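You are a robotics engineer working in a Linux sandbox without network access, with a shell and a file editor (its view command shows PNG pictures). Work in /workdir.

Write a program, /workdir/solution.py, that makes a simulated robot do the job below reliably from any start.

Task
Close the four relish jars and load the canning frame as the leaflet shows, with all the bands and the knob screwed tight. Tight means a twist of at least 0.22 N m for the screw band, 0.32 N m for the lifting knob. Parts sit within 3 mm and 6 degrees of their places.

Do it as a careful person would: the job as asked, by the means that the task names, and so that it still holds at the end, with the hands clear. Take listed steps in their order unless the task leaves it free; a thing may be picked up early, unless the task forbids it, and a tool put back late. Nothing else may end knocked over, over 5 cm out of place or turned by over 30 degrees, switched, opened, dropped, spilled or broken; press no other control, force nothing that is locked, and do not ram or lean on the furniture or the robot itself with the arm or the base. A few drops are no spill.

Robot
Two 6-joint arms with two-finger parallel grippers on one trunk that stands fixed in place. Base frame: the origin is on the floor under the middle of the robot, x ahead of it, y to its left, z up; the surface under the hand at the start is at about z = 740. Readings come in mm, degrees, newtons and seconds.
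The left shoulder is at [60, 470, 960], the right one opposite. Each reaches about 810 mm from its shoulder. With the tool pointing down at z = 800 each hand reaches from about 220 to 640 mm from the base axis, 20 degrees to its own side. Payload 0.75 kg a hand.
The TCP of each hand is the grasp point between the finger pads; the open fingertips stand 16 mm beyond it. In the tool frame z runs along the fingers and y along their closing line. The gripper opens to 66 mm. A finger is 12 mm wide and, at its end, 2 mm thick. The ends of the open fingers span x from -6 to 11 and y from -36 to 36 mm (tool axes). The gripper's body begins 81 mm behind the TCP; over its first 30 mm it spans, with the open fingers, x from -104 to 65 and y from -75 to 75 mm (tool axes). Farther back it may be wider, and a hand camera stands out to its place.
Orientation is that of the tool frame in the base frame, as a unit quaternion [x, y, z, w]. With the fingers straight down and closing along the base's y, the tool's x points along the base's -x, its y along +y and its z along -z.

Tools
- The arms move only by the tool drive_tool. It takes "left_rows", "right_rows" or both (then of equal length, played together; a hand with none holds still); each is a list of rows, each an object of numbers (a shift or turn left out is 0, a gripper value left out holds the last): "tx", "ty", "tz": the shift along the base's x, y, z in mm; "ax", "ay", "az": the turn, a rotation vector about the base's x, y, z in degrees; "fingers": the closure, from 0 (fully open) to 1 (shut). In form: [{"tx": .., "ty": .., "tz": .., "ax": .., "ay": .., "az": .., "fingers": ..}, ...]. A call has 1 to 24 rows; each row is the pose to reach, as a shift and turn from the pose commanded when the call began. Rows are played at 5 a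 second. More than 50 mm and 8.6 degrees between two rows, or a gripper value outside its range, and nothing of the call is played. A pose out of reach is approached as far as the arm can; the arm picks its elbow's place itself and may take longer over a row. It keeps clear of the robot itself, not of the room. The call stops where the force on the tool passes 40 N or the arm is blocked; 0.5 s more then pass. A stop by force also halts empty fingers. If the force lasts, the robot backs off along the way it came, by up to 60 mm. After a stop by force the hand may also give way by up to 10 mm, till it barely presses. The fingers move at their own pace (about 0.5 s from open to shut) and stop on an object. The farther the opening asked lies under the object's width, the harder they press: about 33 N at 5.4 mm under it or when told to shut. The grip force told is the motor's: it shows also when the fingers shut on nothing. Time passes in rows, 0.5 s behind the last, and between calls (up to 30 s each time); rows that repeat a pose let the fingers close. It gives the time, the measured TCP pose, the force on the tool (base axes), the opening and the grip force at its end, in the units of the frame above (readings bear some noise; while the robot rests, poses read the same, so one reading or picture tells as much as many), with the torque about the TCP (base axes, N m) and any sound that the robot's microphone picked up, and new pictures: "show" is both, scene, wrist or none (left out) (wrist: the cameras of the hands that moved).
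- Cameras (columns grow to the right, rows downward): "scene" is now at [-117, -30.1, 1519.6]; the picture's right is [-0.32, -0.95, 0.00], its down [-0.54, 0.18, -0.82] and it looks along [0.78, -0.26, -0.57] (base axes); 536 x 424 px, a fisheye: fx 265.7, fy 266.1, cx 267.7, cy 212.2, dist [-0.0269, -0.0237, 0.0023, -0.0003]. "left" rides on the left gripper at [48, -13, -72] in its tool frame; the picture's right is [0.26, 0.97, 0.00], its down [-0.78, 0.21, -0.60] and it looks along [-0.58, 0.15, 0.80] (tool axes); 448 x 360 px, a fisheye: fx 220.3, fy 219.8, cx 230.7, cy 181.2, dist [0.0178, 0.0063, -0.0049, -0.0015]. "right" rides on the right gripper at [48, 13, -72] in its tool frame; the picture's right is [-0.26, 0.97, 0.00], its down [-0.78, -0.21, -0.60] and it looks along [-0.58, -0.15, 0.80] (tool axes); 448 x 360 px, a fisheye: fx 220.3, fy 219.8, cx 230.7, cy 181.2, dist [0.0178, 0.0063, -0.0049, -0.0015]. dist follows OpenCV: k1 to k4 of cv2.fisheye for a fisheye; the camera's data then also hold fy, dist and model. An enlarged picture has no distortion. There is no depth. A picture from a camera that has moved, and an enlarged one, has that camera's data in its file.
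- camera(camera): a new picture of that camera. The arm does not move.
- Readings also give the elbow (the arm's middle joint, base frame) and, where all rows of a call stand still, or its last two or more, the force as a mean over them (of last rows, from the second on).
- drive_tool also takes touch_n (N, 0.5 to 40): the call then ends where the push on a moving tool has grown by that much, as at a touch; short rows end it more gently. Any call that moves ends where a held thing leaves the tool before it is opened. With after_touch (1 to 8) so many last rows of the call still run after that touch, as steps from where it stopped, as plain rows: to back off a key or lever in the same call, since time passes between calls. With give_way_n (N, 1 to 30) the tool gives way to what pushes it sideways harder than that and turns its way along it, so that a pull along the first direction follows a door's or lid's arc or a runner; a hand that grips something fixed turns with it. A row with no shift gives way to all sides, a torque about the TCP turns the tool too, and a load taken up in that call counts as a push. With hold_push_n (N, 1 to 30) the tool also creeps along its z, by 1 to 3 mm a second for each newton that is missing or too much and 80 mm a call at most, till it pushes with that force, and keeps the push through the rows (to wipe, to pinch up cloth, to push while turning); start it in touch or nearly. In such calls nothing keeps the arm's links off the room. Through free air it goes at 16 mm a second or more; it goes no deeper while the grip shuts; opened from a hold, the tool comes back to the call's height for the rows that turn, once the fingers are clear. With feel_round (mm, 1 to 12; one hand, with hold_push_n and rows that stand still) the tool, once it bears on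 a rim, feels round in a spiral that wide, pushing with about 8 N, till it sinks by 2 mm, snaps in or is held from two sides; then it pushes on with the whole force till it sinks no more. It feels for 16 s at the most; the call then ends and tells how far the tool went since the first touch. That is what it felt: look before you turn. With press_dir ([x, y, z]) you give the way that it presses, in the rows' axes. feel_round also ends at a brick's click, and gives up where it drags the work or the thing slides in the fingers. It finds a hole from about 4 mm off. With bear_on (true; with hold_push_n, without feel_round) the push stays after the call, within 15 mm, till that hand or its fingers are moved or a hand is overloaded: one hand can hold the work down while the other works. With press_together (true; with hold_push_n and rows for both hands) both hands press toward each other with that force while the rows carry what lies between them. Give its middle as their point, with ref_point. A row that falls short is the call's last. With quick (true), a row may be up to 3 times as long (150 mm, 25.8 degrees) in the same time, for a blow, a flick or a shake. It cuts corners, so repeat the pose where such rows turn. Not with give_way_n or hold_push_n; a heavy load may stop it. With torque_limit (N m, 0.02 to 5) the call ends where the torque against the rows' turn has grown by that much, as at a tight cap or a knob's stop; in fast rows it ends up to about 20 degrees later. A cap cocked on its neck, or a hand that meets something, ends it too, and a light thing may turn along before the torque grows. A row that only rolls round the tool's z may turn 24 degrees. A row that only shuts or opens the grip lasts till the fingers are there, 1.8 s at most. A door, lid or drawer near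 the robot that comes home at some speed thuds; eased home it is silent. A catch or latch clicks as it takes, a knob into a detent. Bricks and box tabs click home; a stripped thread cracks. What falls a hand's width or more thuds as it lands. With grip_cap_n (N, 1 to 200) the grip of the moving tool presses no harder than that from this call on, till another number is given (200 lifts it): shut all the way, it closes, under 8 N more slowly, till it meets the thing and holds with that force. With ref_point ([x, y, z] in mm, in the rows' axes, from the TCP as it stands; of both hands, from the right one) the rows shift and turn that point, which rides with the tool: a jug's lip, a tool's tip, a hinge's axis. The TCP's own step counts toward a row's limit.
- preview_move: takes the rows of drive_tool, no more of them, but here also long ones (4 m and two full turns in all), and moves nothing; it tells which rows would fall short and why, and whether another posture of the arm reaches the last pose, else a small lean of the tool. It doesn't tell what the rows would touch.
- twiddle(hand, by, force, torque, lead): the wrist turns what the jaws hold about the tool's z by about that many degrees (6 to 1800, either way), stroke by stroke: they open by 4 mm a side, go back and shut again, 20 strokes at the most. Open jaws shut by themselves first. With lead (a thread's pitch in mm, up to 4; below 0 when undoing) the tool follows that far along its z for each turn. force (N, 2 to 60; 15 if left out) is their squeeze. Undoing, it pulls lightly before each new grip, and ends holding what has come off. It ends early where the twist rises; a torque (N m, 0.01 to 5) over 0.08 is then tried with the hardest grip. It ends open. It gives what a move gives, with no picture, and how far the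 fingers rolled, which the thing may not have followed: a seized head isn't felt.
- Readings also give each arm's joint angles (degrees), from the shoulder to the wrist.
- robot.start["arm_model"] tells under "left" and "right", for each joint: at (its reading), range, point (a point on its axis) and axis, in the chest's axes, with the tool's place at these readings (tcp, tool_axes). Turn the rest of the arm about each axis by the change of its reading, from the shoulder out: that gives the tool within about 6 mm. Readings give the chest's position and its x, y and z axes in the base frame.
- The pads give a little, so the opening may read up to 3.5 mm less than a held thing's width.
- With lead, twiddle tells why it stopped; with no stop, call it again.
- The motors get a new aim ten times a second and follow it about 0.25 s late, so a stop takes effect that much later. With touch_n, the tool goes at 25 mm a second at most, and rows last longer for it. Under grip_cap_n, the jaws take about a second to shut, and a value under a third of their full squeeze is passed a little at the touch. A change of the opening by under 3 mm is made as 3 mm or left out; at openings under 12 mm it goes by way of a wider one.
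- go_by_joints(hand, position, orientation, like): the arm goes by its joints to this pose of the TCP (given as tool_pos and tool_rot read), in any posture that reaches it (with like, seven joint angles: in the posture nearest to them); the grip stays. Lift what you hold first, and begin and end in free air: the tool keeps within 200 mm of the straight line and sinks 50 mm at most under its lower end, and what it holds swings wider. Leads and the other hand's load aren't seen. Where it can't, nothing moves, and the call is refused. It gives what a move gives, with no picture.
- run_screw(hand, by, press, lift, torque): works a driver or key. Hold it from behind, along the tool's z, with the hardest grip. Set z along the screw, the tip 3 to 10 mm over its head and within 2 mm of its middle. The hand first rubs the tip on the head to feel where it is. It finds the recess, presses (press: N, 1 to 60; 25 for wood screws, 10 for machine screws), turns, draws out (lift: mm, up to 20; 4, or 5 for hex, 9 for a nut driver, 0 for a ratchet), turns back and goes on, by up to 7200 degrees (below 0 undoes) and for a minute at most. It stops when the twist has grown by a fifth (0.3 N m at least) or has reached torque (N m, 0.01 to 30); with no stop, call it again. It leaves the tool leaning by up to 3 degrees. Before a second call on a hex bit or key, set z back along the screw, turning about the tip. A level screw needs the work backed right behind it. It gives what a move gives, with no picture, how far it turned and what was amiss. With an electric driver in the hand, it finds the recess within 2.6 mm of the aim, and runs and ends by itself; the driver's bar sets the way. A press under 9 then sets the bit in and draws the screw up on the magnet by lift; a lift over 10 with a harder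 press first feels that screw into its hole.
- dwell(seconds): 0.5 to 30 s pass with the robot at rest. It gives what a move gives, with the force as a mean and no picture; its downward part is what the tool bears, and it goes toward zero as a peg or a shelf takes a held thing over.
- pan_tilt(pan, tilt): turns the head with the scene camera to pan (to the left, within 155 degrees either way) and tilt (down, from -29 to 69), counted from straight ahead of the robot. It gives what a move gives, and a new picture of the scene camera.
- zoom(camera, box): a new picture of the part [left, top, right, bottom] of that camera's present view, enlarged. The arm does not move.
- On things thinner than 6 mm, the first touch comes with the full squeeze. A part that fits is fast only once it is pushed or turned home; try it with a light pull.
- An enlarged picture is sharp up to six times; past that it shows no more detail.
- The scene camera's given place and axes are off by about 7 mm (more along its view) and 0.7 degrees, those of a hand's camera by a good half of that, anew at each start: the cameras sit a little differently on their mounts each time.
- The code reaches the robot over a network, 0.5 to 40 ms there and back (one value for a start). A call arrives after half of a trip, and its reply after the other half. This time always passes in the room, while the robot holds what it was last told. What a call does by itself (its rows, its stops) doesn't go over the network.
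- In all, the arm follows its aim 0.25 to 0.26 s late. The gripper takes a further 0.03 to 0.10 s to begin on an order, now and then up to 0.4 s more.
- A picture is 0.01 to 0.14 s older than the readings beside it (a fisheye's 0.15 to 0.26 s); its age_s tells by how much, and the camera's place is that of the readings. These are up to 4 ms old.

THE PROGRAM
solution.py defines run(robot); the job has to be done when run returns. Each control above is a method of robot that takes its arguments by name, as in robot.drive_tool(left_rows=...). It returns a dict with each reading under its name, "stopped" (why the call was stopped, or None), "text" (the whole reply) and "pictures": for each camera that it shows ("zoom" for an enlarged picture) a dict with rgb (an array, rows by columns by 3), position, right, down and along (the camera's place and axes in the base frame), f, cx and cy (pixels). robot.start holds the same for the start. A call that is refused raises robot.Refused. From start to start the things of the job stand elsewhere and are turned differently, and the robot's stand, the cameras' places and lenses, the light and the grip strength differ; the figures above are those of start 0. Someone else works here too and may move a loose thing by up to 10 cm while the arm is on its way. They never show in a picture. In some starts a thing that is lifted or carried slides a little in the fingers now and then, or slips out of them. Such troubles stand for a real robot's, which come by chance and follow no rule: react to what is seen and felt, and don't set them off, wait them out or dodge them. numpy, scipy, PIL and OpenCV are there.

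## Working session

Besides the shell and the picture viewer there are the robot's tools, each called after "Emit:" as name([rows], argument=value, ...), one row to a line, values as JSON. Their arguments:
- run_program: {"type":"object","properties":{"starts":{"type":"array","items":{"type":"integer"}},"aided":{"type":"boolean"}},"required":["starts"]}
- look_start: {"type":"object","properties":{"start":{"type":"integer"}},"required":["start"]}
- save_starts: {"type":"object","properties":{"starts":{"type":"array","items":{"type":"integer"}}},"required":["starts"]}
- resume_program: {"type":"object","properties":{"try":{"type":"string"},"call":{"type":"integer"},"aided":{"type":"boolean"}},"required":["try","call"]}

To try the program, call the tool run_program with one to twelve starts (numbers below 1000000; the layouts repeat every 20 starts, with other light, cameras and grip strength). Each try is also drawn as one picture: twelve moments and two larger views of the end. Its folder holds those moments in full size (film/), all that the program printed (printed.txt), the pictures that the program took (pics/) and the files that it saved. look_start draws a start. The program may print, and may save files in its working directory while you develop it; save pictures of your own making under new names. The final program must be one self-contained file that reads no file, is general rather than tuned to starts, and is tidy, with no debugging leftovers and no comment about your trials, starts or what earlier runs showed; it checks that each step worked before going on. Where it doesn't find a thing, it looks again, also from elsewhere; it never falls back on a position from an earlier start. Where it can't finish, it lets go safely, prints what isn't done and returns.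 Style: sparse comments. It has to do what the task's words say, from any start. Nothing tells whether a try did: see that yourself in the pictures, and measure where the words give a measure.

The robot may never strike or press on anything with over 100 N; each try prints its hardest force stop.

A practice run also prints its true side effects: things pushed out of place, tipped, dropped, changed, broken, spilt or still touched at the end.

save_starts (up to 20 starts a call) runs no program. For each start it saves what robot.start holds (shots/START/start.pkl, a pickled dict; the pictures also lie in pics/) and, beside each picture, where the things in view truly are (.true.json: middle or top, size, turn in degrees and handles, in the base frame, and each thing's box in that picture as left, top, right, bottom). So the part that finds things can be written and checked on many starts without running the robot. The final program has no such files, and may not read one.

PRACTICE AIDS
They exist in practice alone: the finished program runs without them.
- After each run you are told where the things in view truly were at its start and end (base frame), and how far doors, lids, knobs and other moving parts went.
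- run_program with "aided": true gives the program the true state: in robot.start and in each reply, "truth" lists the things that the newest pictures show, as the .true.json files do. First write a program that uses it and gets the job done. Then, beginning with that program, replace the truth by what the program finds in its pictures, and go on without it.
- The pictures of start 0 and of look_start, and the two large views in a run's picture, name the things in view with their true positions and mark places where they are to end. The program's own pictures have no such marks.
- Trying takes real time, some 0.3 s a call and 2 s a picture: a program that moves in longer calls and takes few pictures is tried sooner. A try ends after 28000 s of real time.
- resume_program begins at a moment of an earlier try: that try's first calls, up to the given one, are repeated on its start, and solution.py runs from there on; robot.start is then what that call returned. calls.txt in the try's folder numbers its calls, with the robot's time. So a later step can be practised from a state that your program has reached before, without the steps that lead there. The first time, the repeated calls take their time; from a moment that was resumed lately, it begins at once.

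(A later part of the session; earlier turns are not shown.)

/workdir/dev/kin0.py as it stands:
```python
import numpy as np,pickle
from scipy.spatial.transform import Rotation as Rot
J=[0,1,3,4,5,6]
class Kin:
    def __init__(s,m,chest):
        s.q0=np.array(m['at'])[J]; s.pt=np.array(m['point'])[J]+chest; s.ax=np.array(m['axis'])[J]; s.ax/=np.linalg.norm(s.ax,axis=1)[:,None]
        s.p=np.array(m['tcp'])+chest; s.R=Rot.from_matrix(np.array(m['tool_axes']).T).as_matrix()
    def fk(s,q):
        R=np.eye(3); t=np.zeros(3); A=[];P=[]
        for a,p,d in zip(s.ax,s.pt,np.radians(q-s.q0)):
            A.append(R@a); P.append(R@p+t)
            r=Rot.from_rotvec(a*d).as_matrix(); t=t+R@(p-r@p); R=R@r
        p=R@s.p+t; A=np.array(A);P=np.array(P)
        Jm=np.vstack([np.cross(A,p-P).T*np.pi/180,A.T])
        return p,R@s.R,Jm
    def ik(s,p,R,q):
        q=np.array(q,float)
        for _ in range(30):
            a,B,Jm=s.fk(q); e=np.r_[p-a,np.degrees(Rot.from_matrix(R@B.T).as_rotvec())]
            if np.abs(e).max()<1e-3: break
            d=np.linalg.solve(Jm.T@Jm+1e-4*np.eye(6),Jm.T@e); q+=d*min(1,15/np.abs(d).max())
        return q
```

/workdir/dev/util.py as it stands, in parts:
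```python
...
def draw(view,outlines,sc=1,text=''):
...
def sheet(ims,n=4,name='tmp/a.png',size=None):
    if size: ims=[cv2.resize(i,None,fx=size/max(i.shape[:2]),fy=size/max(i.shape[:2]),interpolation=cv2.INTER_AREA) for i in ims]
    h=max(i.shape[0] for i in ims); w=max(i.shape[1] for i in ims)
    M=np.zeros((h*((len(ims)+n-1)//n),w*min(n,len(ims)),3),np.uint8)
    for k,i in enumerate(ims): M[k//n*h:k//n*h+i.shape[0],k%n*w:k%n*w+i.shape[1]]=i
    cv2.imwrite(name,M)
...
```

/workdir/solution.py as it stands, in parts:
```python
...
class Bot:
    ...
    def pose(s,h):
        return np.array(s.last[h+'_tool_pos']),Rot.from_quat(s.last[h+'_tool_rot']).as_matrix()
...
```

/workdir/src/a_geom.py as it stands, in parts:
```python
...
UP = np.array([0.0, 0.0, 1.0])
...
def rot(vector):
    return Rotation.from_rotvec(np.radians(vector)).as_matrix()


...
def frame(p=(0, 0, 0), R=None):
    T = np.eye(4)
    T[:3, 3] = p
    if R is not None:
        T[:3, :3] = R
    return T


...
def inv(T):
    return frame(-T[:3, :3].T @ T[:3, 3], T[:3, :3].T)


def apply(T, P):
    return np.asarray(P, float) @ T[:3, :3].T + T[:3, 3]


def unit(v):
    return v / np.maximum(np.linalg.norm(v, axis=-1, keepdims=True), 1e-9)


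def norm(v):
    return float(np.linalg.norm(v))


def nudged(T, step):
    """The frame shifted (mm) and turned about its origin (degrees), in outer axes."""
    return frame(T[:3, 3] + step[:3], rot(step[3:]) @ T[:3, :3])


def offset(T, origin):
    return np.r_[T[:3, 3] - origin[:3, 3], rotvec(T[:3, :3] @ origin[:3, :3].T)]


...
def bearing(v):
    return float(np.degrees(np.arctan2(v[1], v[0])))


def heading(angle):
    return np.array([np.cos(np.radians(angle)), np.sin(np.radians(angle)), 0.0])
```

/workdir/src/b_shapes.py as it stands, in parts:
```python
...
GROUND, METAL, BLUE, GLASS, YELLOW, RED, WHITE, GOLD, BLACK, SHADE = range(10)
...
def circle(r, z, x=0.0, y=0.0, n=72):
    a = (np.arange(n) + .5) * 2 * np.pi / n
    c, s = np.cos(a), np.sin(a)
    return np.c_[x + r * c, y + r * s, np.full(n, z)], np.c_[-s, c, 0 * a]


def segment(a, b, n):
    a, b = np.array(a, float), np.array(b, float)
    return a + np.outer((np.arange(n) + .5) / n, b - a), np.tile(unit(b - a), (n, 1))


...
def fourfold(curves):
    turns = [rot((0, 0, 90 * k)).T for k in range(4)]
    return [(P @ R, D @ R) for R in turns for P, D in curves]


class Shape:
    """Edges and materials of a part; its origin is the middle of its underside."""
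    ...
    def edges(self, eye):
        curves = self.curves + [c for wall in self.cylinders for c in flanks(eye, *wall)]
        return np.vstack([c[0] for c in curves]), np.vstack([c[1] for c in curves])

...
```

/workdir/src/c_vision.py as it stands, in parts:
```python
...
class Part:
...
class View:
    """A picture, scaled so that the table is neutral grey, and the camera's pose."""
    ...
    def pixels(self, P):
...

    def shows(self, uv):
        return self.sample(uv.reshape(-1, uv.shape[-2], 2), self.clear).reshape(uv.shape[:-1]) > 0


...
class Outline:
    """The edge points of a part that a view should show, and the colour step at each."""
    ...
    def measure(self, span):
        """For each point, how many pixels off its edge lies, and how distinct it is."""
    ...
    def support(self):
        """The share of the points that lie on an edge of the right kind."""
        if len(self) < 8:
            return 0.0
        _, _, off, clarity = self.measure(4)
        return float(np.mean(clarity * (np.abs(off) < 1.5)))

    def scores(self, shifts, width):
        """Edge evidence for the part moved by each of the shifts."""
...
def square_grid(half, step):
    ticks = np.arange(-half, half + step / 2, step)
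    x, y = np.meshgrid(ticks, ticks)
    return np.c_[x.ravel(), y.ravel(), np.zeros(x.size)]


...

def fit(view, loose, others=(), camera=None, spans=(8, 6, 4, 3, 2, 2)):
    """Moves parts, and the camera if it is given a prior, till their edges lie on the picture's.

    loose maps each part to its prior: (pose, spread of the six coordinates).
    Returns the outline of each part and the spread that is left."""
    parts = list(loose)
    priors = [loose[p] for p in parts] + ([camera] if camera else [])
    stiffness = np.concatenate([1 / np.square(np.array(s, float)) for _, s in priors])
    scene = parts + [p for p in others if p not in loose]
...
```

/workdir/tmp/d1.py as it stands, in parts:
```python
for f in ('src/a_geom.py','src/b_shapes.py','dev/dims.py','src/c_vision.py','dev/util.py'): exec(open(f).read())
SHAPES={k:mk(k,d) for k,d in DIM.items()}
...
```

View /workdir/tmp/a.png

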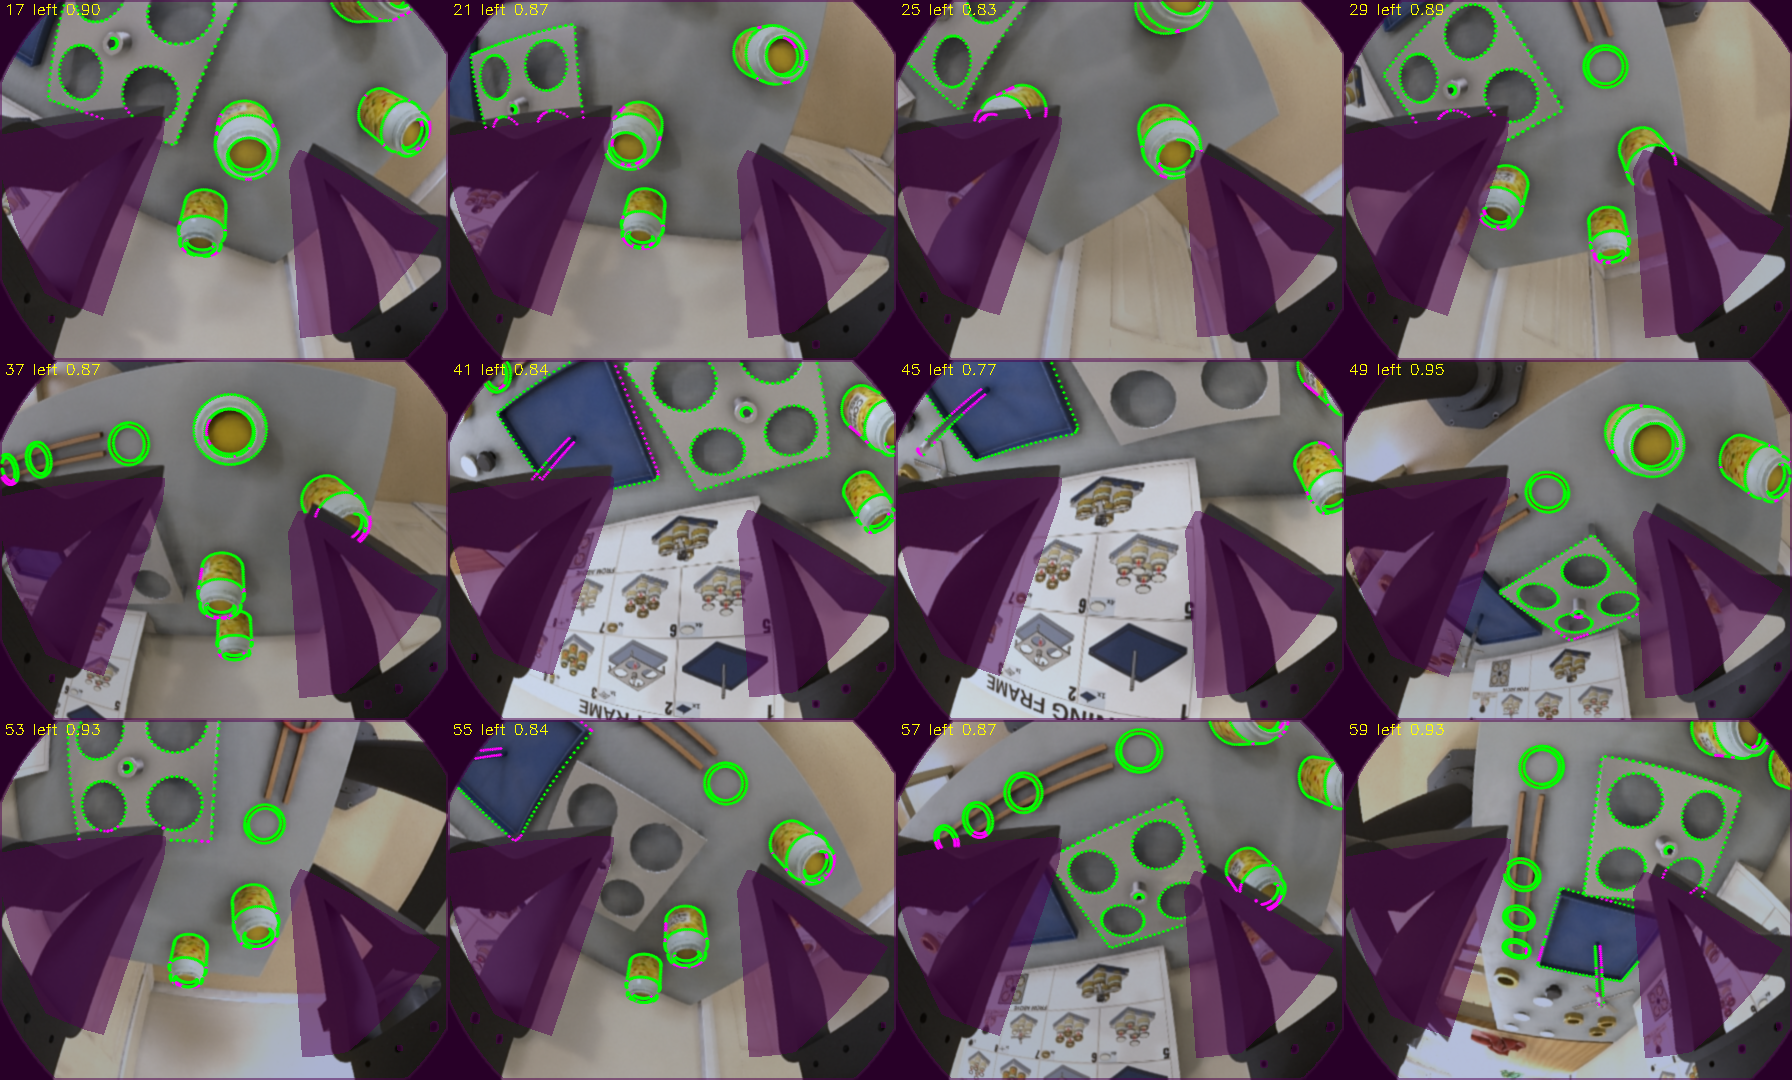

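```bash
cd /workdir && cat > dev/an8c.py <<'E'
exec(open('dev/load.py').read()); exec(open('dev/kin0.py').read())
from scipy.optimize import least_squares
out=pickle.load(open('tmp/cal8.pkl','rb'))
def F(v): return frame(v[:3],rot(v[3:]))
for (s,h),R in out.items():
    R=[r for r in R if r['sup']>.78]
    if h!='left': continue
    S=pickle.load(open(f'shots/{s}/start.pkl','rb')); K=Kin(S['arm_model'][h],np.array(S['chest position']))
    for r in R: r['qq']=K.ik(r['T'][:3,3],r['T'][:3,:3],r['q']); r['M']=inv(r['T'])@r['cam0']
    def pred(x,r,m):
        T=r['T']; 
        if 'j' in m:
            p,Rr,_=K.fk(r['qq']+x[:6]); T=frame(p,Rr)
        if 'w' in m: T=nudged(T,x[12:18])
        if 'f' in m:
            p,Rr,_=K.fk(r['qq']*[1,1,1,1,1,0]); B=frame(T[:3,3],Rr); T=B@F(x[18:24])@inv(B)@T
        if 'a' in m:
            Rr=rot((0,0,bearing(T[:3,3]-[60,470,0]))); B=frame(T[:3,3],Rr); T=B@F(x[24:30])@inv(B)@T
        return T@F(x[6:12])@r['M']
    print(s,h,len(R))
    for m in ('j','w','f','a','jw','jf'):
        def res(x,pr=True):
            e=[]
            for r in R:
                a=pred(x,r,m)@inv(r['M']); b=r['cam']@inv(r['M']); e.append(offset(a,b))
            e=np.array(e)
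            if not pr: return e
            return np.r_[(e/[1,1,.7,.25,.25,.2]).ravel(),x/np.r_[[3]*6,[4,4,4,2,2,2]*4]]
        o=least_squares(res,np.zeros(30),loss='soft_l1')
        e=res(o.x,False)
        print('  ',m,'rms',np.sqrt((e**2).mean(0)), o.x[:12].round(1) if m=='j' else np.r_[o.x[6:12],o.x[12:18]+o.x[18:24]+o.x[24:30]].round(1))
E
time python dev/an8c.py
```

```text
2 left 12
   j rms [0.62 0.7  0.38 0.25 0.15 0.13] [-0.3  0.2  0.2  1.4 -0.6 -0.8 -8.6 -0.3  0.6 -0.2 -0.1  0.3]
   w rms [0.57 0.69 0.43 0.27 0.25 0.2 ] [-8.7 -0.3  1.9 -0.2 -0.2  0.4  0.2 -1.9 -0.9 -1.2  0.4  0. ]
   f rms [0.65 0.71 0.43 0.25 0.16 0.18] [-8.5 -0.2  1.4 -0.2 -0.1  0.2 -1.  -1.5  1.4  1.3 -0.2  0.2]
   a rms [0.66 0.7  0.41 0.26 0.16 0.21] [-8.5 -0.3  2.4 -0.2 -0.2  0.5  1.1 -1.5 -0.4 -1.3 -0.2  0.1]
   jw rms [0.52 0.69 0.39 0.25 0.14 0.13] [-8.6 -0.3  0.3 -0.2 -0.1  0.4 -1.  -1.   0.6  0.2  0.3 -0.1]
   jf rms [0.6  0.7  0.39 0.25 0.15 0.13] [-8.6 -0.3  0.2 -0.2 -0.2  0.2 -0.4 -0.4  0.2  0.2 -0.   0.2]
5 left 11
   j rms [0.52 0.95 0.35 0.16 0.13 0.11] [ 2.5  0.1  0.  -5.9 -0.9  0.8  5.1  1.7 -3.1 -0.1 -0.3 -0.3]
   w rms [1.19 1.16 0.42 0.3  0.41 0.53] [ 4.8  1.4 -3.1 -0.1 -0.3  0.4  1.3 -4.1  0.1  4.3 -4.  -2.3]
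   f rms [0.97 1.1  0.35 0.24 0.19 0.45] [ 5.   1.5 -1.7 -0.  -0.3  1.3 -3.4 -2.9 -1.5 -5.8 -1.1  1.3]
   a rms [1.07 1.09 0.4  0.19 0.16 0.54] [ 4.9  1.4 -2.9 -0.1 -0.3  0.3  3.3 -2.8  0.3  5.7 -1.  -2.3]
   jw rms [0.43 0.61 0.29 0.16 0.13 0.11] [ 5.1  1.7 -2.2 -0.1 -0.3 -0.2 -4.5 -3.4  0.5  0.  -0.2 -0.3]
   jf rms [0.51 0.82 0.33 0.16 0.13 0.12] [ 5.1  1.7 -1.8 -0.1 -0.3 -0.1  0.1 -2.8 -1.3 -0.2 -0.3 -0.2]
7 left 11
   j rms [0.7  0.86 0.97 0.21 0.21 0.12] [-0.1 -0.5  1.8  0.7 -2.5  0.4  0.2 -3.4 -3.6 -0.3 -0.3 -0.2]
   w rms [0.61 0.75 1.   0.18 0.23 0.14] [-0.2 -3.7 -0.5 -0.2 -0.2 -0.3 -0.4 -1.3 -0.7 -1.3 -0.7  0.5]
   f rms [0.58 0.78 0.96 0.2  0.22 0.13] [-0.  -3.6  0.1 -0.3 -0.2 -0.4 -0.5 -1.4  0.1  0.7 -1.3 -0.4]
   a rms [0.59 0.77 1.   0.19 0.18 0.15] [-0.2 -3.6 -0.4 -0.2 -0.2 -0.1  0.4 -1.3 -0.5 -0.7 -1.3  0.7]
   jw rms [0.57 0.52 0.88 0.17 0.18 0.12] [ 0.  -3.7 -0.7 -0.2 -0.2 -0.  -3.   0.7  1.  -0.2 -0.5  0.4]
   jf rms [0.6  0.73 0.91 0.19 0.21 0.12] [ 0.  -3.6 -0.8 -0.3 -0.2 -0.1  0.3 -1.4 -0.8  0.2 -0.7 -0.1]
8 left 13
   j rms [0.86 1.77 1.19 0.26 0.21 0.17] [ 0.3  1.8 -3.2 -1.7  3.8 -3.8  1.4 -4.1  4.6 -0.   0.1  1.2]
   w rms [0.73 1.49 1.93 0.29 0.57 0.25] [ 2.3 -4.5  3.1 -0.1  0.2  4.4  1.1  3.1 -1.4  2.8  1.1 -1. ]
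   f rms [0.86 1.58 1.73 0.28 0.21 0.38] [ 2.2 -4.5  2.3  0.   0.1  2.7  1.4  3.1  2.1 -1.6  2.5  2.8]
   a rms [0.67 1.58 1.95 0.25 0.19 0.24] [ 2.  -4.5  2.6 -0.1  0.1  4.3 -0.9  3.2 -1.9  1.7  2.6 -1.1]
   jw rms [0.69 0.75 1.04 0.22 0.18 0.16] [ 1.6 -3.8  1.3 -0.1  0.1  1.1  7.2 -0.   0.6 -0.2  0.5 -0.1]
   jf rms [0.7  1.68 1.06 0.25 0.19 0.17] [ 1.5 -4.2  1.4 -0.1  0.1  1.   0.2 -0.1  1.5  0.3  0.9  1. ]
11 left 13
   j rms [0.6  0.82 0.51 0.19 0.06 0.19] [-1.6  0.  -0.3  3.7  0.5 -0.6  2.6  3.5 -1.  -0.2  0.1  0.3]
   w rms [0.24 0.88 0.52 0.27 0.46 0.34] [ 2.6  3.4 -2.  -0.3 -0.1 -0.4  0.4  0.8  0.7 -2.9  2.1  1. ]
   f rms [0.27 0.93 0.51 0.16 0.1  0.32] [ 2.6  3.4 -1.4 -0.3  0.1 -0.7  0.1  0.9 -1.3  3.6  0.2 -0.7]
   a rms [0.28 0.93 0.5  0.16 0.09 0.33] [ 2.6  3.4 -2.4 -0.3  0.1 -0.6 -0.1  0.9  0.3 -3.6  0.2  0.8]
   jw rms [0.31 0.6  0.45 0.16 0.06 0.17] [ 2.8  3.4 -1.9 -0.2  0.   0.2  1.5  2.7 -0.8 -0.2  0.6  0.3]
   jf rms [0.45 0.74 0.47 0.18 0.07 0.17] [ 2.6  3.4 -0.7 -0.3  0.1  0.  -0.1  2.7 -0.6  0.8  0.1  0.1]
17 left 9
   j rms [0.86 0.59 1.01 0.2  0.15 0.16] [-0.6  1.1 -2.   1.   2.6 -0.8 -3.7  1.  -1.4 -0.2 -0.2  0.4]
   w rms [0.7  0.51 0.89 0.39 0.17 0.18] [-3.7  1.2 -0.8 -0.1 -0.1  0.5  0.4  1.4  1.3  0.   2.   0.2]
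   f rms [0.59 0.5  0.89 0.19 0.15 0.17] [-3.7  1.2 -1.  -0.2 -0.2  0.2  0.5  1.5 -1.   1.   1.8  0.2]
   a rms [0.58 0.5  0.89 0.19 0.15 0.18] [-3.7  1.2 -0.9 -0.2 -0.2  0.2 -0.5  1.5  1.2 -1.   1.8 -0.1]
   jw rms [0.45 0.62 0.87 0.23 0.13 0.16] [-3.8  1.3 -0.3 -0.2 -0.2  0.4  2.7 -2.   0.2  0.5  0.4 -0.1]
   jf rms [0.51 0.5  0.86 0.2  0.15 0.16] [-3.7  1.2  0.1 -0.2 -0.2  0.3 -1.5  0.2  0.2  0.1  1.8  0.3]
real	0m26.628s
user	0m26.758s
sys	0m0.036s
```

```bash
cd /workdir
cat > src/d_arm.py <<'E'


# ---------------------------------------------------------------- the arms

class Trouble(Exception):
    """A step did not come out as it should."""


class Arm:
    """One arm: its true kinematics, and moves that allow for sag and friction in the joints."""
    JOINTS = [0, 1, 3, 4, 5, 6]
    FRICTION = np.array([.14, 1.15, .35, .15, .2, .2])
    FINGERTIPS = frame((3, 0, 16))

    def __init__(self, robot, side):
        self.robot, self.side = robot, side
        self.sign = 1 if side == "left" else -1
        model, chest = robot.start["arm_model"][side], np.array(robot.start["chest position"])
        self.q_model = np.array(model["at"])[self.JOINTS]
        self.points = np.array(model["point"])[self.JOINTS] + chest
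        self.axes = unit(np.array(model["axis"])[self.JOINTS])
        self.tool = frame(model["tcp"] + chest, Rotation.from_matrix(np.array(model["tool_axes"]).T).as_matrix())
        self.shoulder = chest + (60, 470 * self.sign, 0)
        self.errors = np.zeros(15)
        self.read(robot.start)
        self.command, self.sense = self.reading, np.zeros(6)
        self.mount = inv(self.reading) @ camera_pose(robot.start["pictures"][side])

    def chain(self, q):
        """The tool's pose at these joint angles, and its change per degree of each."""
        T, axes, points = np.eye(4), [], []
        for turn, axis, point in zip(rot(self.axes * (q - self.q_model)[:, None]), self.axes, self.points):
            axes.append(T[:3, :3] @ axis), points.append(apply(T, point))
            T = T @ frame(point - turn @ point, turn)
        T = T @ self.tool
        return T, np.c_[np.radians(np.cross(axes, T[:3, 3] - points)), axes].T

    def solve(self, T, q):
        for _ in range(40):
            now, slope = self.chain(q)
            miss = offset(T, now)
            if np.abs(miss).max() < 2e-3:
                return q
            step = np.linalg.solve(slope.T @ slope + 1e-4 * np.eye(6), slope.T @ miss)
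            q = q + step * min(1, 12 / np.abs(step).max())
        raise Trouble("a pose is out of reach")

    def read(self, reply):
        value = lambda name: reply[f"{self.side}_{name}"]
        self.reading = frame(value("tool_pos"), Rotation.from_quat(value("tool_rot")).as_matrix())
        self.q = self.solve(self.reading, np.array(value("joint angles"))[self.JOINTS])
        self.gap = value("finger_gap")
        self.force, self.moment = np.array(value("wrist_force")), np.array(value("moment"))
        self.pose = self.true_pose(self.q, self.errors)

    def true_pose(self, q, errors):
        return frame(errors[6:9]) @ self.chain(q + errors[:6])[0]

    def camera(self, q, errors):
        slip = self.FINGERTIPS @ nudged(np.eye(4), errors[9:]) @ inv(self.FINGERTIPS)
        return self.true_pose(q, errors) @ slip @ self.mount

    def joints_for(self, T, near):
        return self.solve(frame(-self.errors[6:9]) @ T, near + self.errors[:6]) - self.errors[:6]

    @property
    def at(self):
        return self.pose[:3, 3]

    @property
    def q_command(self):
        return self.solve(self.command, self.q)

    def sag(self, T):
        return np.array([0, .0028 * norm((T[:3, 3] - self.shoulder)[:2]), .4, 0, 0, 0])

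    def call(self, name, **arguments):
        reply = getattr(self.robot, name)(**arguments)
        self.read(reply)
        return reply

    def jump(self, T):
        """Goes by the joints through free air; this also tells the commanded pose exactly."""
        self.call("go_by_joints", hand=self.side, position=T[:3, 3].tolist(),
                  orientation=Rotation.from_matrix(T[:3, :3]).as_quat().tolist())
        self.command, self.sense = T, np.zeros(6)

    def drive(self, commands, fingers=None, **options):
        """Plays commanded poses, one a row."""
        poses = []
        for T in commands:
            last = poses[-1] if poses else self.command
            poses += line(last, T, 48, 8.4)
        for first in range(0, len(poses), 24):
            rows = [dict(zip(("tx", "ty", "tz", "ax", "ay", "az"), offset(T, self.command).tolist()))
                    for T in poses[first:first + 24]]
            if fingers is not None:
                rows[0]["fingers"] = float(fingers)
            reply = self.call("drive_tool", **{f"{self.side}_rows": rows}, **options)
            if reply["stopped"] or "out of reach" in reply["text"]:
                self.jump(self.chain(self.q - self.sag(self.pose))[0])
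                raise Trouble(reply["stopped"] or "a pose is out of reach")
            self.command = poses[first:first + 24][-1]
        return reply

    def follow(self, path, rest=1, **options):
        """Leads the true tool along these poses, each joint being pulled just past its friction."""
        q, commands = self.q, []
        for T in path:
            q, before = self.joints_for(T, q), q
            self.sense = np.where(np.abs(q - before) > .02, np.sign(q - before), self.sense)
            commands.append(self.chain(q - self.sag(T) + self.FRICTION * self.sense)[0])
        return self.drive(commands + commands[-1:] * rest, **options)

    def move(self, T, pace=25.0, **options):
        return self.follow(line(self.pose, T, pace, 7.5), **options)
E
cat >> src/a_geom.py <<'E'


def line(start, end, shift, turn):
    """Poses from just after start up to end, in steps no longer than these."""
    way = offset(end, start)
    n = int(max(1, np.ceil(norm(way[:3]) / shift), np.ceil(norm(way[3:]) / turn)))
    return [nudged(start, way * k / n) for k in range(1, n + 1)]


def pointing(facing, lean=0.0, roll=0.0):
    """The tool's axes: fingers down, leaning toward that bearing, and rolled about themselves."""
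    return rot((0, 0, facing)) @ rot((0, 180 - lean, 0)) @ rot((0, 0, roll))


def camera_pose(picture):
    axes = np.array([picture["right"], picture["down"], picture["along"]]).T
    return frame(picture["position"], Rotation.from_matrix(axes).as_matrix())
E
cat > dev/e5.py <<'E'
def run(robot):
    np.set_printoptions(precision=2,suppress=True,linewidth=200)
    a=Arm(robot,'left'); b=Arm(robot,'right')
    b.jump(frame((200,-700,1050),pointing(-58)))
    a.jump(frame((450,300,1000),pointing(-23)))
    rng=np.random.default_rng(1)
    def err(T): return offset(a.pose,T)
    res={}
    for mode in ('iter','dither','ilc'):
      for k in range(6):
        r=rng.uniform(420,580); az=-rng.uniform(10,45); z=rng.uniform(890,910)
        T=frame(a.shoulder*[1,1,0]+r*heading(az)+z*UP,pointing(az,0,rng.uniform(-40,40)))
        a.move(frame(40*UP)@T); a.move(T,pace=8)
        out=[err(T)[:3]]; qs=a.joints_for(T,a.q); eq=[a.q-qs]
        corr=np.zeros(6)
        for it in range(4):
            e=qs-a.q
            if mode=='iter':
                act=np.abs(e)>np.array([.04,.08,.06,.1,.1,.3])
                rev=act&(np.sign(e)!=a.sense)
                qc=a.q_command+e*act+rev*np.sign(e)*a.FRICTION*1.7
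                a.sense=np.where(act,np.sign(e),a.sense)
                a.drive([a.chain(qc)[0]]*3)
            elif mode=='dither':
                if it: corr+=e
                c=qs-a.sag(T)+corr; rows=[]
                for j,amp in enumerate((1.7,1.5,1.35,1.2,1.05,.9,.7)):
                    rows+=[a.chain(c+a.FRICTION*amp*(-1)**j*np.array([1.5,.85,1.3,1.4,1.4,1.4]))[0]]*2
                a.drive(rows+[a.chain(c)[0]]*2)
            else:
                if it: corr+=e
                d=np.array([1,1,-1,1,1,1.]); c=qs-a.sag(T)+corr+a.FRICTION*d
                back=d*(2*a.FRICTION+np.array([.5,.7,.7,.7,.7,.7]))
                a.drive([a.chain(c-back)[0]]*3+[a.chain(c-back*f)[0] for f in (.5,.3,.15,.05,0,0,0)])
            out.append(err(T)[:3]); eq.append(a.q-qs)
        print(mode,int(r),*out); print('     ',*eq[1:])
        res.setdefault(mode,[]).append([[norm(o[:2]),abs(o[2])] for o in out])
    print('\n'*3)
    for m,v in res.items(): print(m,np.sqrt((np.array(v)**2).mean(0)).T)
E
cat src/a_geom.py src/d_arm.py dev/e5.py > solution.py
```

```text
(no output)
```

Emit:
run_program(starts=[2], aided=true)

```text
start 2: the program ran to its end; ended at 254 s after 110 calls; force stops 0; side effects: none; picture: runs/009_start2/film.png
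truly, at the start (base frame, mm): canning frame base middle [556.0, -20.0, 799.0], turned -95.0 degrees; jar spacer plate middle [578.0, 177.0, 765.0], turned -83.0 degrees; corn relish jar middle [726.0, 340.0, 778.0], turned 140.0 degrees; sealing ring middle [430.0, 224.0, 742.0], turned -100.0 degrees; jar lid middle [406.0, -493.0, 746.0], turned -99.0 degrees; corn relish jar middle [494.0, 443.0, 778.0], turned 149.0 degrees; sealing ring middle [425.0, 87.0, 750.0], turned -90.0 degrees; jar lid middle [526.0, -505.0, 746.0], turned 17.0 degrees; corn relish jar middle [603.0, 322.0, 778.0], turned -8.0 degrees; sealing ring middle [425.0, 9.0, 750.0], turned -90.0 degrees; jar lid middle [439.0, -377.0, 746.0], turned 67.0 degrees; corn relish jar middle [417.0, 334.0, 778.0], turned -170.0 degrees; sealing ring middle [423.0, -65.0, 750.0], turned -84.0 degrees; jar lid middle [490.0, -254.0, 746.0], turned 4.0 degrees; hold-down cross middle [630.0, -230.0, 749.0], turned -90.0 degrees; screw band middle [403.0, -171.0, 749.0], turned -19.0 degrees
truly, at the end (base frame, mm): canning frame base middle [556.0, -20.0, 799.0], turned -95.0 degrees; jar spacer plate middle [578.0, 177.0, 765.0], turned -83.0 degrees; corn relish jar middle [726.0, 340.0, 778.0], turned 140.0 degrees; sealing ring middle [430.0, 224.0, 742.0], turned -100.0 degrees; jar lid middle [406.0, -493.0, 746.0], turned -99.0 degrees; corn relish jar middle [494.0, 443.0, 778.0], turned 149.0 degrees; sealing ring middle [425.0, 87.0, 750.0], turned -90.0 degrees; jar lid middle [526.0, -505.0, 746.0], turned 17.0 degrees; corn relish jar middle [603.0, 322.0, 778.0], turned -8.0 degrees; sealing ring middle [425.0, 9.0, 750.0], turned -90.0 degrees; jar lid middle [439.0, -377.0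, 746.0], turned 67.0 degrees; corn relish jar middle [417.0, 334.0, 778.0], turned -170.0 degrees; sealing ring middle [423.0, -65.0, 750.0], turned -84.0 degrees; jar lid middle [490.0, -254.0, 746.0], turned 4.0 degrees; hold-down cross middle [630.0, -230.0, 749.0], turned -90.0 degrees; screw band middle [403.0, -171.0, 749.0], turned -19.0 degrees
0.63 -1.57 -1.89] [ 1.33  0.73 -2.09]
      [-0.09 -0.15  0.69 -0.04 -0.39 -0.16] [-0.07 -0.44 -0.58  0.08  0.7   0.04] [ 0.1   0.34 -0.13  0.11 -0.27  0.19] [-0.06  0.47 -0.3  -0.26  0.11 -0.16]
dither 522 [ 1.03 -1.17  1.64] [0.53 1.73 0.84] [-1.47 -1.27 -0.16] [2.73 1.12 1.14] [-1.07 -0.48 -2.26]
      [-0.2  -0.12  0.05  0.06  0.17 -0.41] [ 0.21 -0.06  0.14  0.   -0.08  0.35] [-0.28 -0.15  0.04 -0.02 -0.4  -0.24] [ 0.13  0.32 -0.13 -0.03  0.22  0.05]
dither 554 [1.65 1.03 0.28] [ 0.25 -0.67  6.18] [-1.35  1.43 -6.22] [ 2.05 -0.47  5.08] [-1.35 -0.57 -2.92]
      [ 0.06 -0.6  -0.08 -0.04  0.1   0.13] [-0.08  0.34  0.56  0.04 -0.21 -0.17] [-0.09 -0.01 -0.96  0.09  0.5  -0.18] [ 0.15  0.17  0.24 -0.09 -0.06  0.44]
ilc 443 [-0.71 -0.48 -1.17] [ 0.38  1.02 -0.87] [-0.31  0.22  0.63] [-0.12 -0.88 -1.47] [ 0.69 -0.18 -0.07]
      [-0.08  0.01  0.16 -0.12 -0.16  0.12] [-0.1  -0.13  0.08  0.24  0.02 -0.39] [ 0.13  0.41 -0.35 -0.07  0.3   0.31] [-0.07 -0.1   0.17  0.07 -0.43 -0.19]
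ilc 450 [ 0.78  1.57 -1.53] [ 0.68  1.27 -1.03] [ 0.48 -0.33 -0.53] [ 0.08 -1.13  0.97] [-0.62  0.57  0.57]
      [-0.11  0.02  0.18 -0.17 -0.23 -0.02] [-0.15  0.17 -0.17  0.35  0.05 -0.03] [ 0.24 -0.07 -0.09 -0.32 -0.05 -0.07] [-0.07 -0.08  0.01  0.15  0.26  0.01]
ilc 556 [ 2.05 -1.29 -0.23] [ 0.64  0.61 -2.33] [-0.05 -1.19  4.07] [ 0.74  1.21 -2.43] [-1.75 -0.59  2.27]
      [-0.07  0.24 -0.   -0.07 -0.09 -0.23] [ 0.1  -0.52  0.2   0.01 -0.29  0.07] [-0.18  0.62 -0.69  0.1   0.65 -0.1 ] [ 0.17 -0.74  0.94 -0.02 -0.56  0.26]
ilc 463 [ 0.35  1.22 -0.31] [ 0.35  1.22 -0.71] [ 0.95 -0.48  0.39] [-0.35 -0.38  0.89] [-0.75  0.82 -1.71]
      [-0.25  0.16 -0.11  0.23  0.09 -0.4 ] [ 0.13  0.15 -0.33 -0.24  0.16  0.4 ] [ 0.05 -0.26  0.24  0.02 -0.21  0.12] [-0.14 -0.11  0.54  0.13 -0.53 -0.36]
ilc 553 [1.56 0.65 0.4 ] [ 0.06  0.65 -0.1 ] [-0.34 -0.55  1.1 ] [ 0.76  1.15 -1.5 ] [0.66 0.05 1.2 ]
      [-0.07 -0.05  0.1   0.   -0.06  0.09] [ 0.12 -0.41  0.56 -0.14 -0.48 -0.29] [-0.27  0.59 -0.8   0.38  0.65 -0.15] [ 0.15 -0.18  0.1  -0.49 -0.23  0.25]
ilc 548 [ 0.62 -0.04 -0.51] [0.42 0.26 1.19] [-0.68 -0.54 -1.01] [0.42 0.46 0.09] [ 0.52 -0.44 -0.61]
      [-0.02 -0.21  0.17 -0.09 -0.16  0.21] [ 0.07  0.11 -0.    0.04  0.   -0.34] [-0.08  0.09 -0.19  0.04  0.2   0.02] [-0.03  0.07 -0.    0.06 -0.21  0.07]




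iter [[1.36 1.61 1.13 1.29 1.41]
 [0.62 1.67 0.96 2.08 0.78]]
dither [[1.36 2.1  1.93 2.38 2.17]
 [1.26 5.84 5.93 3.59 2.95]]
ilc [[1.56 1.03 0.84 1.05 1.06]
 [0.84 1.24 1.81 1.42 1.31]]
```

```bash
cd /workdir && python - <<'E'
s=open('src/c_vision.py').read()
i=s.index('def fit(view')
s=s[:i]+'''def fit(views, loose, others=(), spans=(8, 6, 4, 3, 2, 2)):
    """Moves parts and views till the parts' edges lie on the pictures' edges.

    loose maps each to its prior: a pose and the spread of its six coordinates.
    Returns the outlines and the covariance that is left."""
    column = {thing: slice(6 * k, 6 * k + 6) for k, thing in enumerate(loose)}
    stiffness = np.concatenate([1 / np.square(np.array(spread, float)) for _, spread in loose.values()])
    parts = [p for p in loose if isinstance(p, Part)]
    scene = parts + [p for p in others if p not in loose]
    outlines, hessian = [], np.diag(stiffness)
    for turn, span in enumerate(spans):
        if turn in (0, len(spans) // 2):
            outlines = [Outline(v, p, scene) for v in views for p in parts if v.faces(p)]
            outlines = [o for o in outlines if len(o) > 5]
        if not outlines:
            break
        rows, offs, weights = [], [], []
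        for o in outlines:
            P, gain, off, clarity = o.measure(span)
            row = np.zeros((len(P), len(stiffness)))
            row[:, column[o.part]] = np.c_[gain, np.radians(np.cross(P - o.part.at, gain))]
            if o.view in column:
                row[:, column[o.view]] = -np.c_[gain, np.radians(np.cross(P - o.view.eye, gain))]
            rows.append(row), offs.append(off), weights.append(clarity)
        A, off, clarity = np.vstack(rows), np.concatenate(offs), np.concatenate(weights)
        strayed = np.concatenate([offset(thing.pose, prior[0]) for thing, prior in loose.items()])
        step = np.zeros(len(stiffness))
        for scale in np.array([.8, .5, .35, .3]) * span:
            w = clarity / (1 + ((off - A @ step) / scale) ** 2) ** 2 / max(1.0, span / 3) ** 2
            hessian = A.T @ (A * w[:, None]) + np.diag(stiffness)
            step = np.linalg.solve(hessian, A.T @ (w * off) - stiffness * strayed)
        for thing in loose:
            thing.pose = nudged(thing.pose, step[column[thing]])
    return outlines, np.linalg.inv(hessian)
'''
s=s.replace('''        axes = np.array([picture["right"], picture["down"], picture["along"]]).T
        self.pose = frame(picture["position"], Rotation.from_matrix(axes).as_matrix())
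''','''        self.pose = camera_pose(picture)
''')
s=s.replace('''    def shows(self, uv):''','''    def faces(self, part):
        r, h = part.shape.radius * .7, part.shape.height
        P = apply(part.pose, [(0, 0, 0), (0, 0, h), (r, 0, h), (-r, 0, h), (0, r, h), (0, -r, h)])
        return bool(self.shows(self.pixels(P)[None]).any())

    def hide(self, corners):
        """Leaves out what lies behind the hull of these points."""
        t = np.linspace(0, 1, 7)[:, None, None, None]
        uv = self.pixels((corners[:, None] * t + corners * (1 - t)).reshape(-1, 3))
        cv2.fillConvexPoly(self.clear, cv2.convexHull(np.clip(uv, -3000, 3000).astype(np.int32)), 0)

    def shows(self, uv):''')
open('src/c_vision.py','w').write(s)
E
cat >> src/b_shapes.py <<'E'


def square(half, z):
    return fourfold([segment((half, -half, z), (half, half, z), 24)])


def base_solid(x, y, z):
    out = np.maximum(np.abs(x), y)
    return BLUE * ((out < 85) & (z > 0) & (z < 14) & ((z < 4) | (out > 82)))


def plate_solid(x, y, z):
    return METAL * ((np.maximum(np.abs(x), y) < 81) & (z > 28.5) & (z < 30) & (np.hypot(x, y) > 4.6)
                    & (np.hypot(np.abs(x) - PITCH, y - PITCH) > 28.8))


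def cross_solid(x, y, z):
    return METAL * ((np.maximum(np.abs(x), y) < 84.2) & (np.minimum(np.abs(x), y) < 8) & (z > 0) & (z < 1.5)
                    & (np.hypot(x, y) > 4.8))


def finger_shape(gap):
    tip = np.array([(-2, 0, 16), (8.5, 0, 16), (8.5, .1, 16), (-2, .1, 16)])
    root = np.array([(-13.5, 2.9, -20), (19.1, 2.9, -20), (16.2, 13.9, -20), (-13.5, 13.9, -20)])

    def solid(x, y, z):
        t = (16 - z) / 36
        across = (y - gap / 2 - 2.9 * t) / (.1 + 10.9 * np.maximum(t, 0))
        return BLACK * ((t > 0) & (t < 1.6) & (across > 0) & (across < 1) & (x > -2 - 11.5 * t)
                        & (x < 8.5 + (10.6 - 2.9 * across) * t))

    curves = []
    for mirror in ((1, 1, 1), (1, -1, 1)):
        a, b = ((P + (0, gap / 2, 0)) * mirror for P in (tip, root))
        curves += [segment(a[k], b[k], 20) for k in range(4)] + [segment(a[k], a[k + 1], 6) for k in (0, 2)]
    return Shape(80, 1, [], curves, solid=solid)


PITCH = 41.0
SHAPES = {
    "base": Shape(121, 118, [(METAL, (0, 4.1, 4, 116))],
                  square(85, 0) + square(85, 14) + fourfold([segment((85, 85, 0), (85, 85, 14), 3)])
                  + [circle(4.1, 116, n=16)], [(4.1, 10, 106, 24)], base_solid),
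    "plate": Shape(115, 50, [(METAL, (4.6, 9.9, 30, 50)), (SHADE, (0, 4.6, 30, 48))],
                   square(81, 28.5) + square(81, 30) + [circle(r, 49.7, n=30) for r in (4.6, 9.9)]
                   + fourfold([circle(28.8, z, PITCH, PITCH, 36) for z in (28.5, 30)]),
                   [(9.9, 30, 50, 6)], plate_solid),
    "jar": Shape(29, 75, [(GLASS, [(0, 0), (28.2, 0), (28.2, 54.3), (23.7, 65), (23.7, 71.4), (19.3, 71.4),
                                   (19.3, 75), (17.05, 75), (17.05, 50), (0, 50)]),
                          (YELLOW, (27.2, 28.2, 4, 52.5)), (SHADE, (17.05, 17.65, 66.2, 74.4)),
                          (YELLOW, (0, 17.75, 40, 66.2))],
                 [circle(*c) for c in ((28.2, 4), (28.2, 52.5), (28.2, 54.3), (23.7, 71.4), (17.05, 74.4),
                                       (16.9, 66.2), (19.3, 74.4))], [(28.2, 6, 52.5, 14), (23.7, 65, 71.4, 3)]),
    "ring": Shape(24, 4, [(RED, (19.7, 23.6, 0, 4))], [circle(r, z) for r in (19.7, 23.6) for z in (.4, 3.6)]),
    "lid": Shape(24, 12, [(WHITE, [(0, 0), (16, 0), (16, 8), (23.4, 8), (23.4, 11.5), (22.7, 12), (0, 12)])],
                 [circle(23.4, 8), circle(23.4, 11.5)], [(23.4, 8, 11.5, 2)]),
    "band": Shape(28, 19, [(GOLD, [(24, 0), (26.8, 0), (26.8, 18.4), (26.3, 19), (17.85, 19), (17.85, 16.5),
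                                   (24, 16.5)]), (SHADE, (0, 23.8, 0, .5))],
                  [circle(*c) for c in ((26.8, .2), (26.8, 18.4), (17.85, 18.6), (17.85, 16.5))],
                  [(26.8, 0, 18.4, 8)]),
    "cross": Shape(90, 18, [(METAL, (4.8, 11, 0, 18)), (SHADE, (0, 4.8, 0, 16))],
                   fourfold([segment((14, y, z), (84.2, y, z), 14) for y in (-8, 8) for z in (0, 1.5)]
                            + [segment((84.2, -8, z), (84.2, 8, z), 4) for z in (0, 1.5)])
                   + [circle(r, 17.7, n=30) for r in (4.8, 11)], [(11, 1.5, 18, 6)], cross_solid),
    "knob": Shape(20, 24, [(BLACK, [(0, 0), (9.5, 0), (9.5, 12), (18.2, 12), (18.2, 19.5), (14.8, 24), (0, 24)])],
                  [circle(9.5, 0, n=40), circle(18.2, 12), circle(18.2, 19.5), circle(14.8, 24)],
                  [(18.2, 12, 19.5, 5), (9.5, 0, 12, 4)]),
}
E
cat > dev/load.py <<'E'
import glob
for f in ('src/a_geom.py','src/b_shapes.py','src/c_vision.py','src/d_arm.py','dev/util.py'): exec(open(f).read())
def tool(S,h): return frame(S[h+'_tool_pos'],Rotation.from_quat(S[h+'_tool_rot']).as_matrix())
E
python - <<'E'
import os; os.chdir('/workdir')
exec(open('dev/load.py').read())
ims=[]
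for s in (2,5,7,8,11,17):
    L=pickle.load(open(f'runs/008_start{s}/log.pkl','rb'))
    F=[l for l in L if l['tag']=='fing']
    for l in (F[0],F[1],F[2]): ims.append(l['rep']['pictures']['zoom']['rgb'][...,::-1].copy())
    print([l['state']['left_finger_gap'] for l in F[:4]])
sheet(ims,6,size=300)
E
```

```text
[66.1, 40.0, 17.1, 65.8]
[66.0, 40.0, 16.0, 65.6]
[65.9, 40.0, 16.9, 65.9]
[66.0, 40.0, 17.0, 65.6]
[66.1, 40.0, 16.9, 65.7]
[66.1, 39.9, 17.1, 65.7]
```

View /workdir/tmp/a.png

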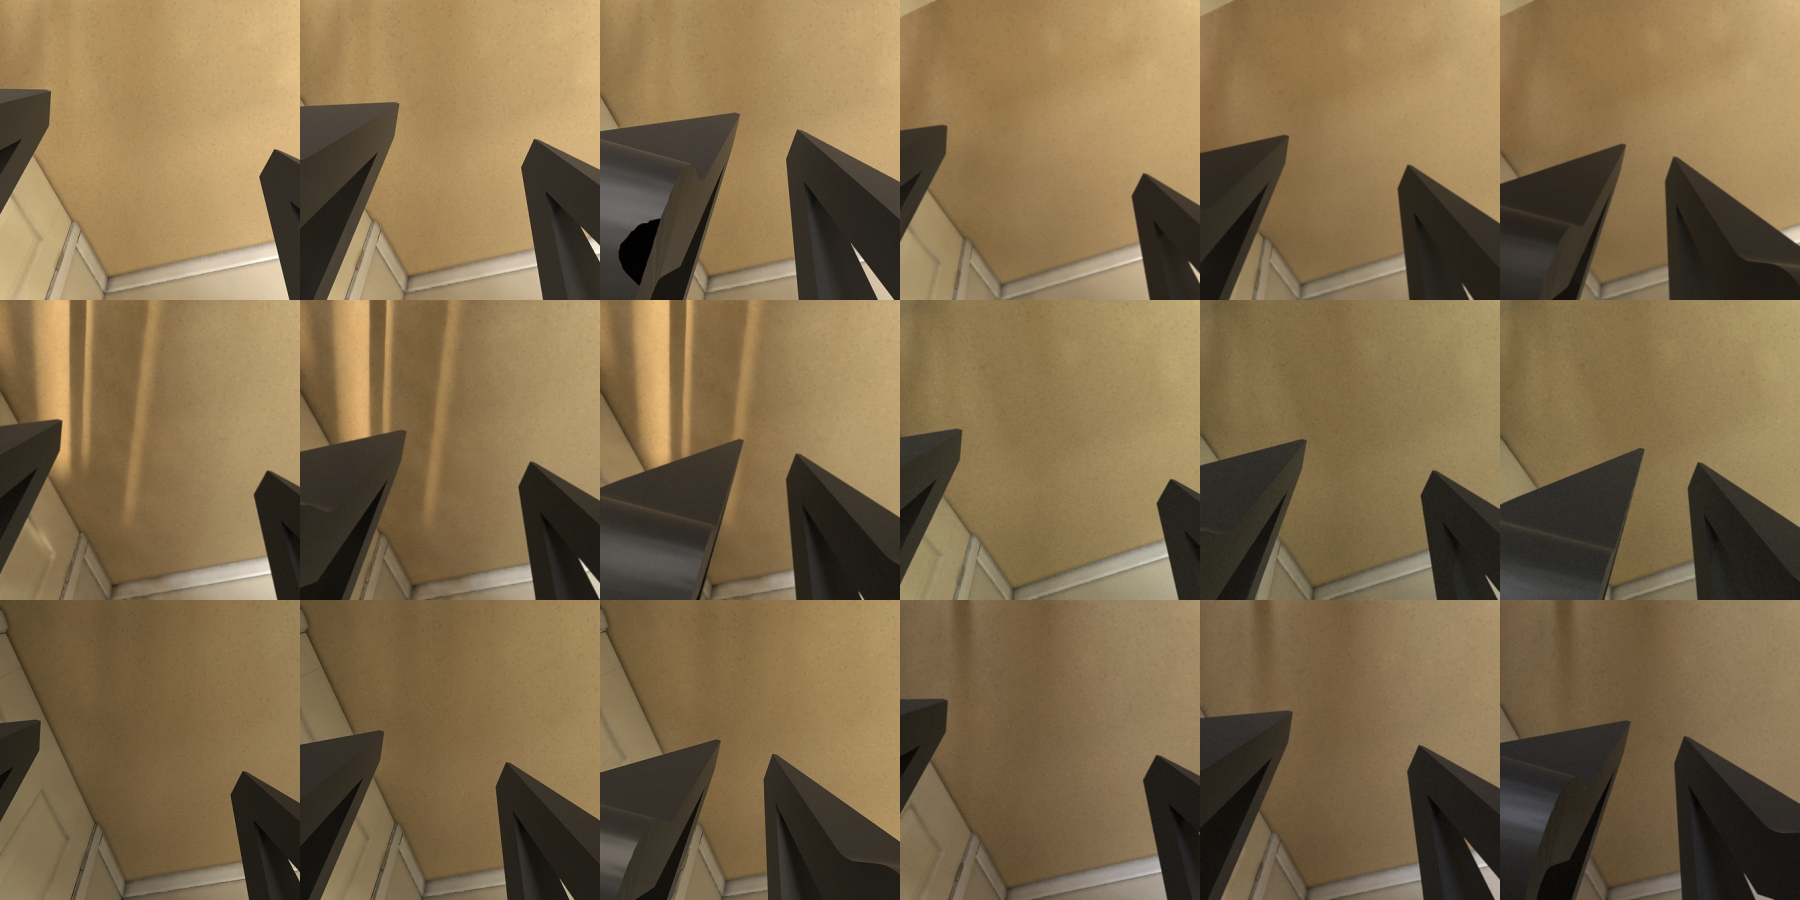

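```bash
cd /workdir && cat > dev/an8d.py <<'E'
exec(open('dev/load.py').read())
ref={2:(-8.6,-.3),5:(5.1,1.7),7:(0,-3.7),8:(1.6,-3.8),11:(2.8,3.4),17:(-3.8,1.3)}
ims=[]
for s in (2,5,7,8,11,17):
    L=pickle.load(open(f'runs/008_start{s}/log.pkl','rb'))
    F=[l for l in L if l['tag']=='fing']
    for k in (0,1,4,5):
        l=F[k]; h=l['args']['camera']; T=tool(l['state'],h); pic=l['rep']['pictures']['zoom']
        v=View(pic,np.median(pic['rgb'][:120].reshape(-1,3),0)); v.pose=inv(T)@v.pose
        p=Part('fingers',np.eye(4),finger_shape(round(l['state'][h+'_finger_gap'])))
        t=time.time()
        for half,step,w in((12,1.5,5),(3,.75,2.5)):
            g=square_grid(half,step); sh=np.vstack([g+UP*z for z in np.arange(-half,half+.1,step)])
            sc=Outline(v,p).scores(sh,w); p.pose=frame(p.at+sh[sc.argmax()])
        O,C=fit([v],{p:(np.eye(4),(5,5,5,.01,.01,.01))},spans=(5,4,3,3,2,2))
        print(s,h,k,-p.at,ref[s] if h=='left' else '',round(O[0].support(),2),np.sqrt(np.diag(C))[:3],round(time.time()-t,2))
        if k in(0,): ims.append(draw(v,O))
sheet(ims,3)
E
python dev/an8d.py
```

```text
2 left 0 [-8.51 -0.95  3.57] (-8.6, -0.3) 0.96 [0.04 0.03 0.1 ] 0.11
2 left 1 [-8.73 -0.91  3.33] (-8.6, -0.3) 0.73 [0.05 0.04 0.17] 0.11
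2 right 4 [ 0.67 -0.31 -4.17]  0.68 [0.06 0.05 0.16] 0.08
2 right 5 [ 0.29 -0.43 -3.86]  0.66 [0.1  0.07 0.26] 0.1
5 left 0 [ 4.59  1.93 -3.26] (5.1, 1.7) 0.91 [0.05 0.03 0.12] 0.09
5 left 1 [ 4.34  2.07 -3.31] (5.1, 1.7) 0.91 [0.08 0.04 0.2 ] 0.1
5 right 4 [ 5.95  1.36 -2.6 ]  0.9 [0.05 0.03 0.12] 0.08
5 right 5 [ 5.8   1.29 -2.7 ]  0.83 [0.08 0.04 0.2 ] 0.1
7 left 0 [ 0.27 -3.38  1.08] (0, -3.7) 0.83 [0.05 0.03 0.12] 0.09
7 left 1 [ 0.17 -3.42  0.76] (0, -3.7) 0.79 [0.08 0.05 0.2 ] 0.11
7 right 4 [-1.07 -2.56 -3.39]  0.91 [0.05 0.03 0.12] 0.09
7 right 5 [-1.29 -2.6  -3.41]  0.95 [0.07 0.04 0.18] 0.1
8 left 0 [ 1.27 -4.45  3.77] (1.6, -3.8) 0.94 [0.05 0.03 0.11] 0.08
8 left 1 [ 1.09 -4.37  3.69] (1.6, -3.8) 0.79 [0.08 0.05 0.18] 0.1
8 right 4 [-1.01 -1.78  3.9 ]  0.7 [0.06 0.05 0.12] 0.08
8 right 5 [-1.82 -1.78  4.49]  0.69 [0.08 0.05 0.2 ] 0.09
11 left 0 [ 2.28  2.43 -1.28] (2.8, 3.4) 0.83 [0.05 0.04 0.14] 0.08
11 left 1 [ 2.04  2.38 -1.48] (2.8, 3.4) 0.81 [0.08 0.04 0.2 ] 0.09
11 right 4 [-2.67 -1.87  4.67]  0.93 [0.04 0.03 0.11] 0.08
11 right 5 [-2.8  -1.92  4.56]  0.92 [0.06 0.04 0.17] 0.1
17 left 0 [-3.68  1.71 -2.61] (-3.8, 1.3) 0.68 [0.05 0.04 0.16] 0.08
17 left 1 [-3.57  1.49 -1.06] (-3.8, 1.3) 0.73 [0.08 0.05 0.22] 0.1
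17 right 4 [-2.19  0.48 -0.09]  0.79 [0.05 0.04 0.13] 0.08
17 right 5 [-2.13  0.51 -0.23]  0.81 [0.07 0.05 0.19] 0.09
```

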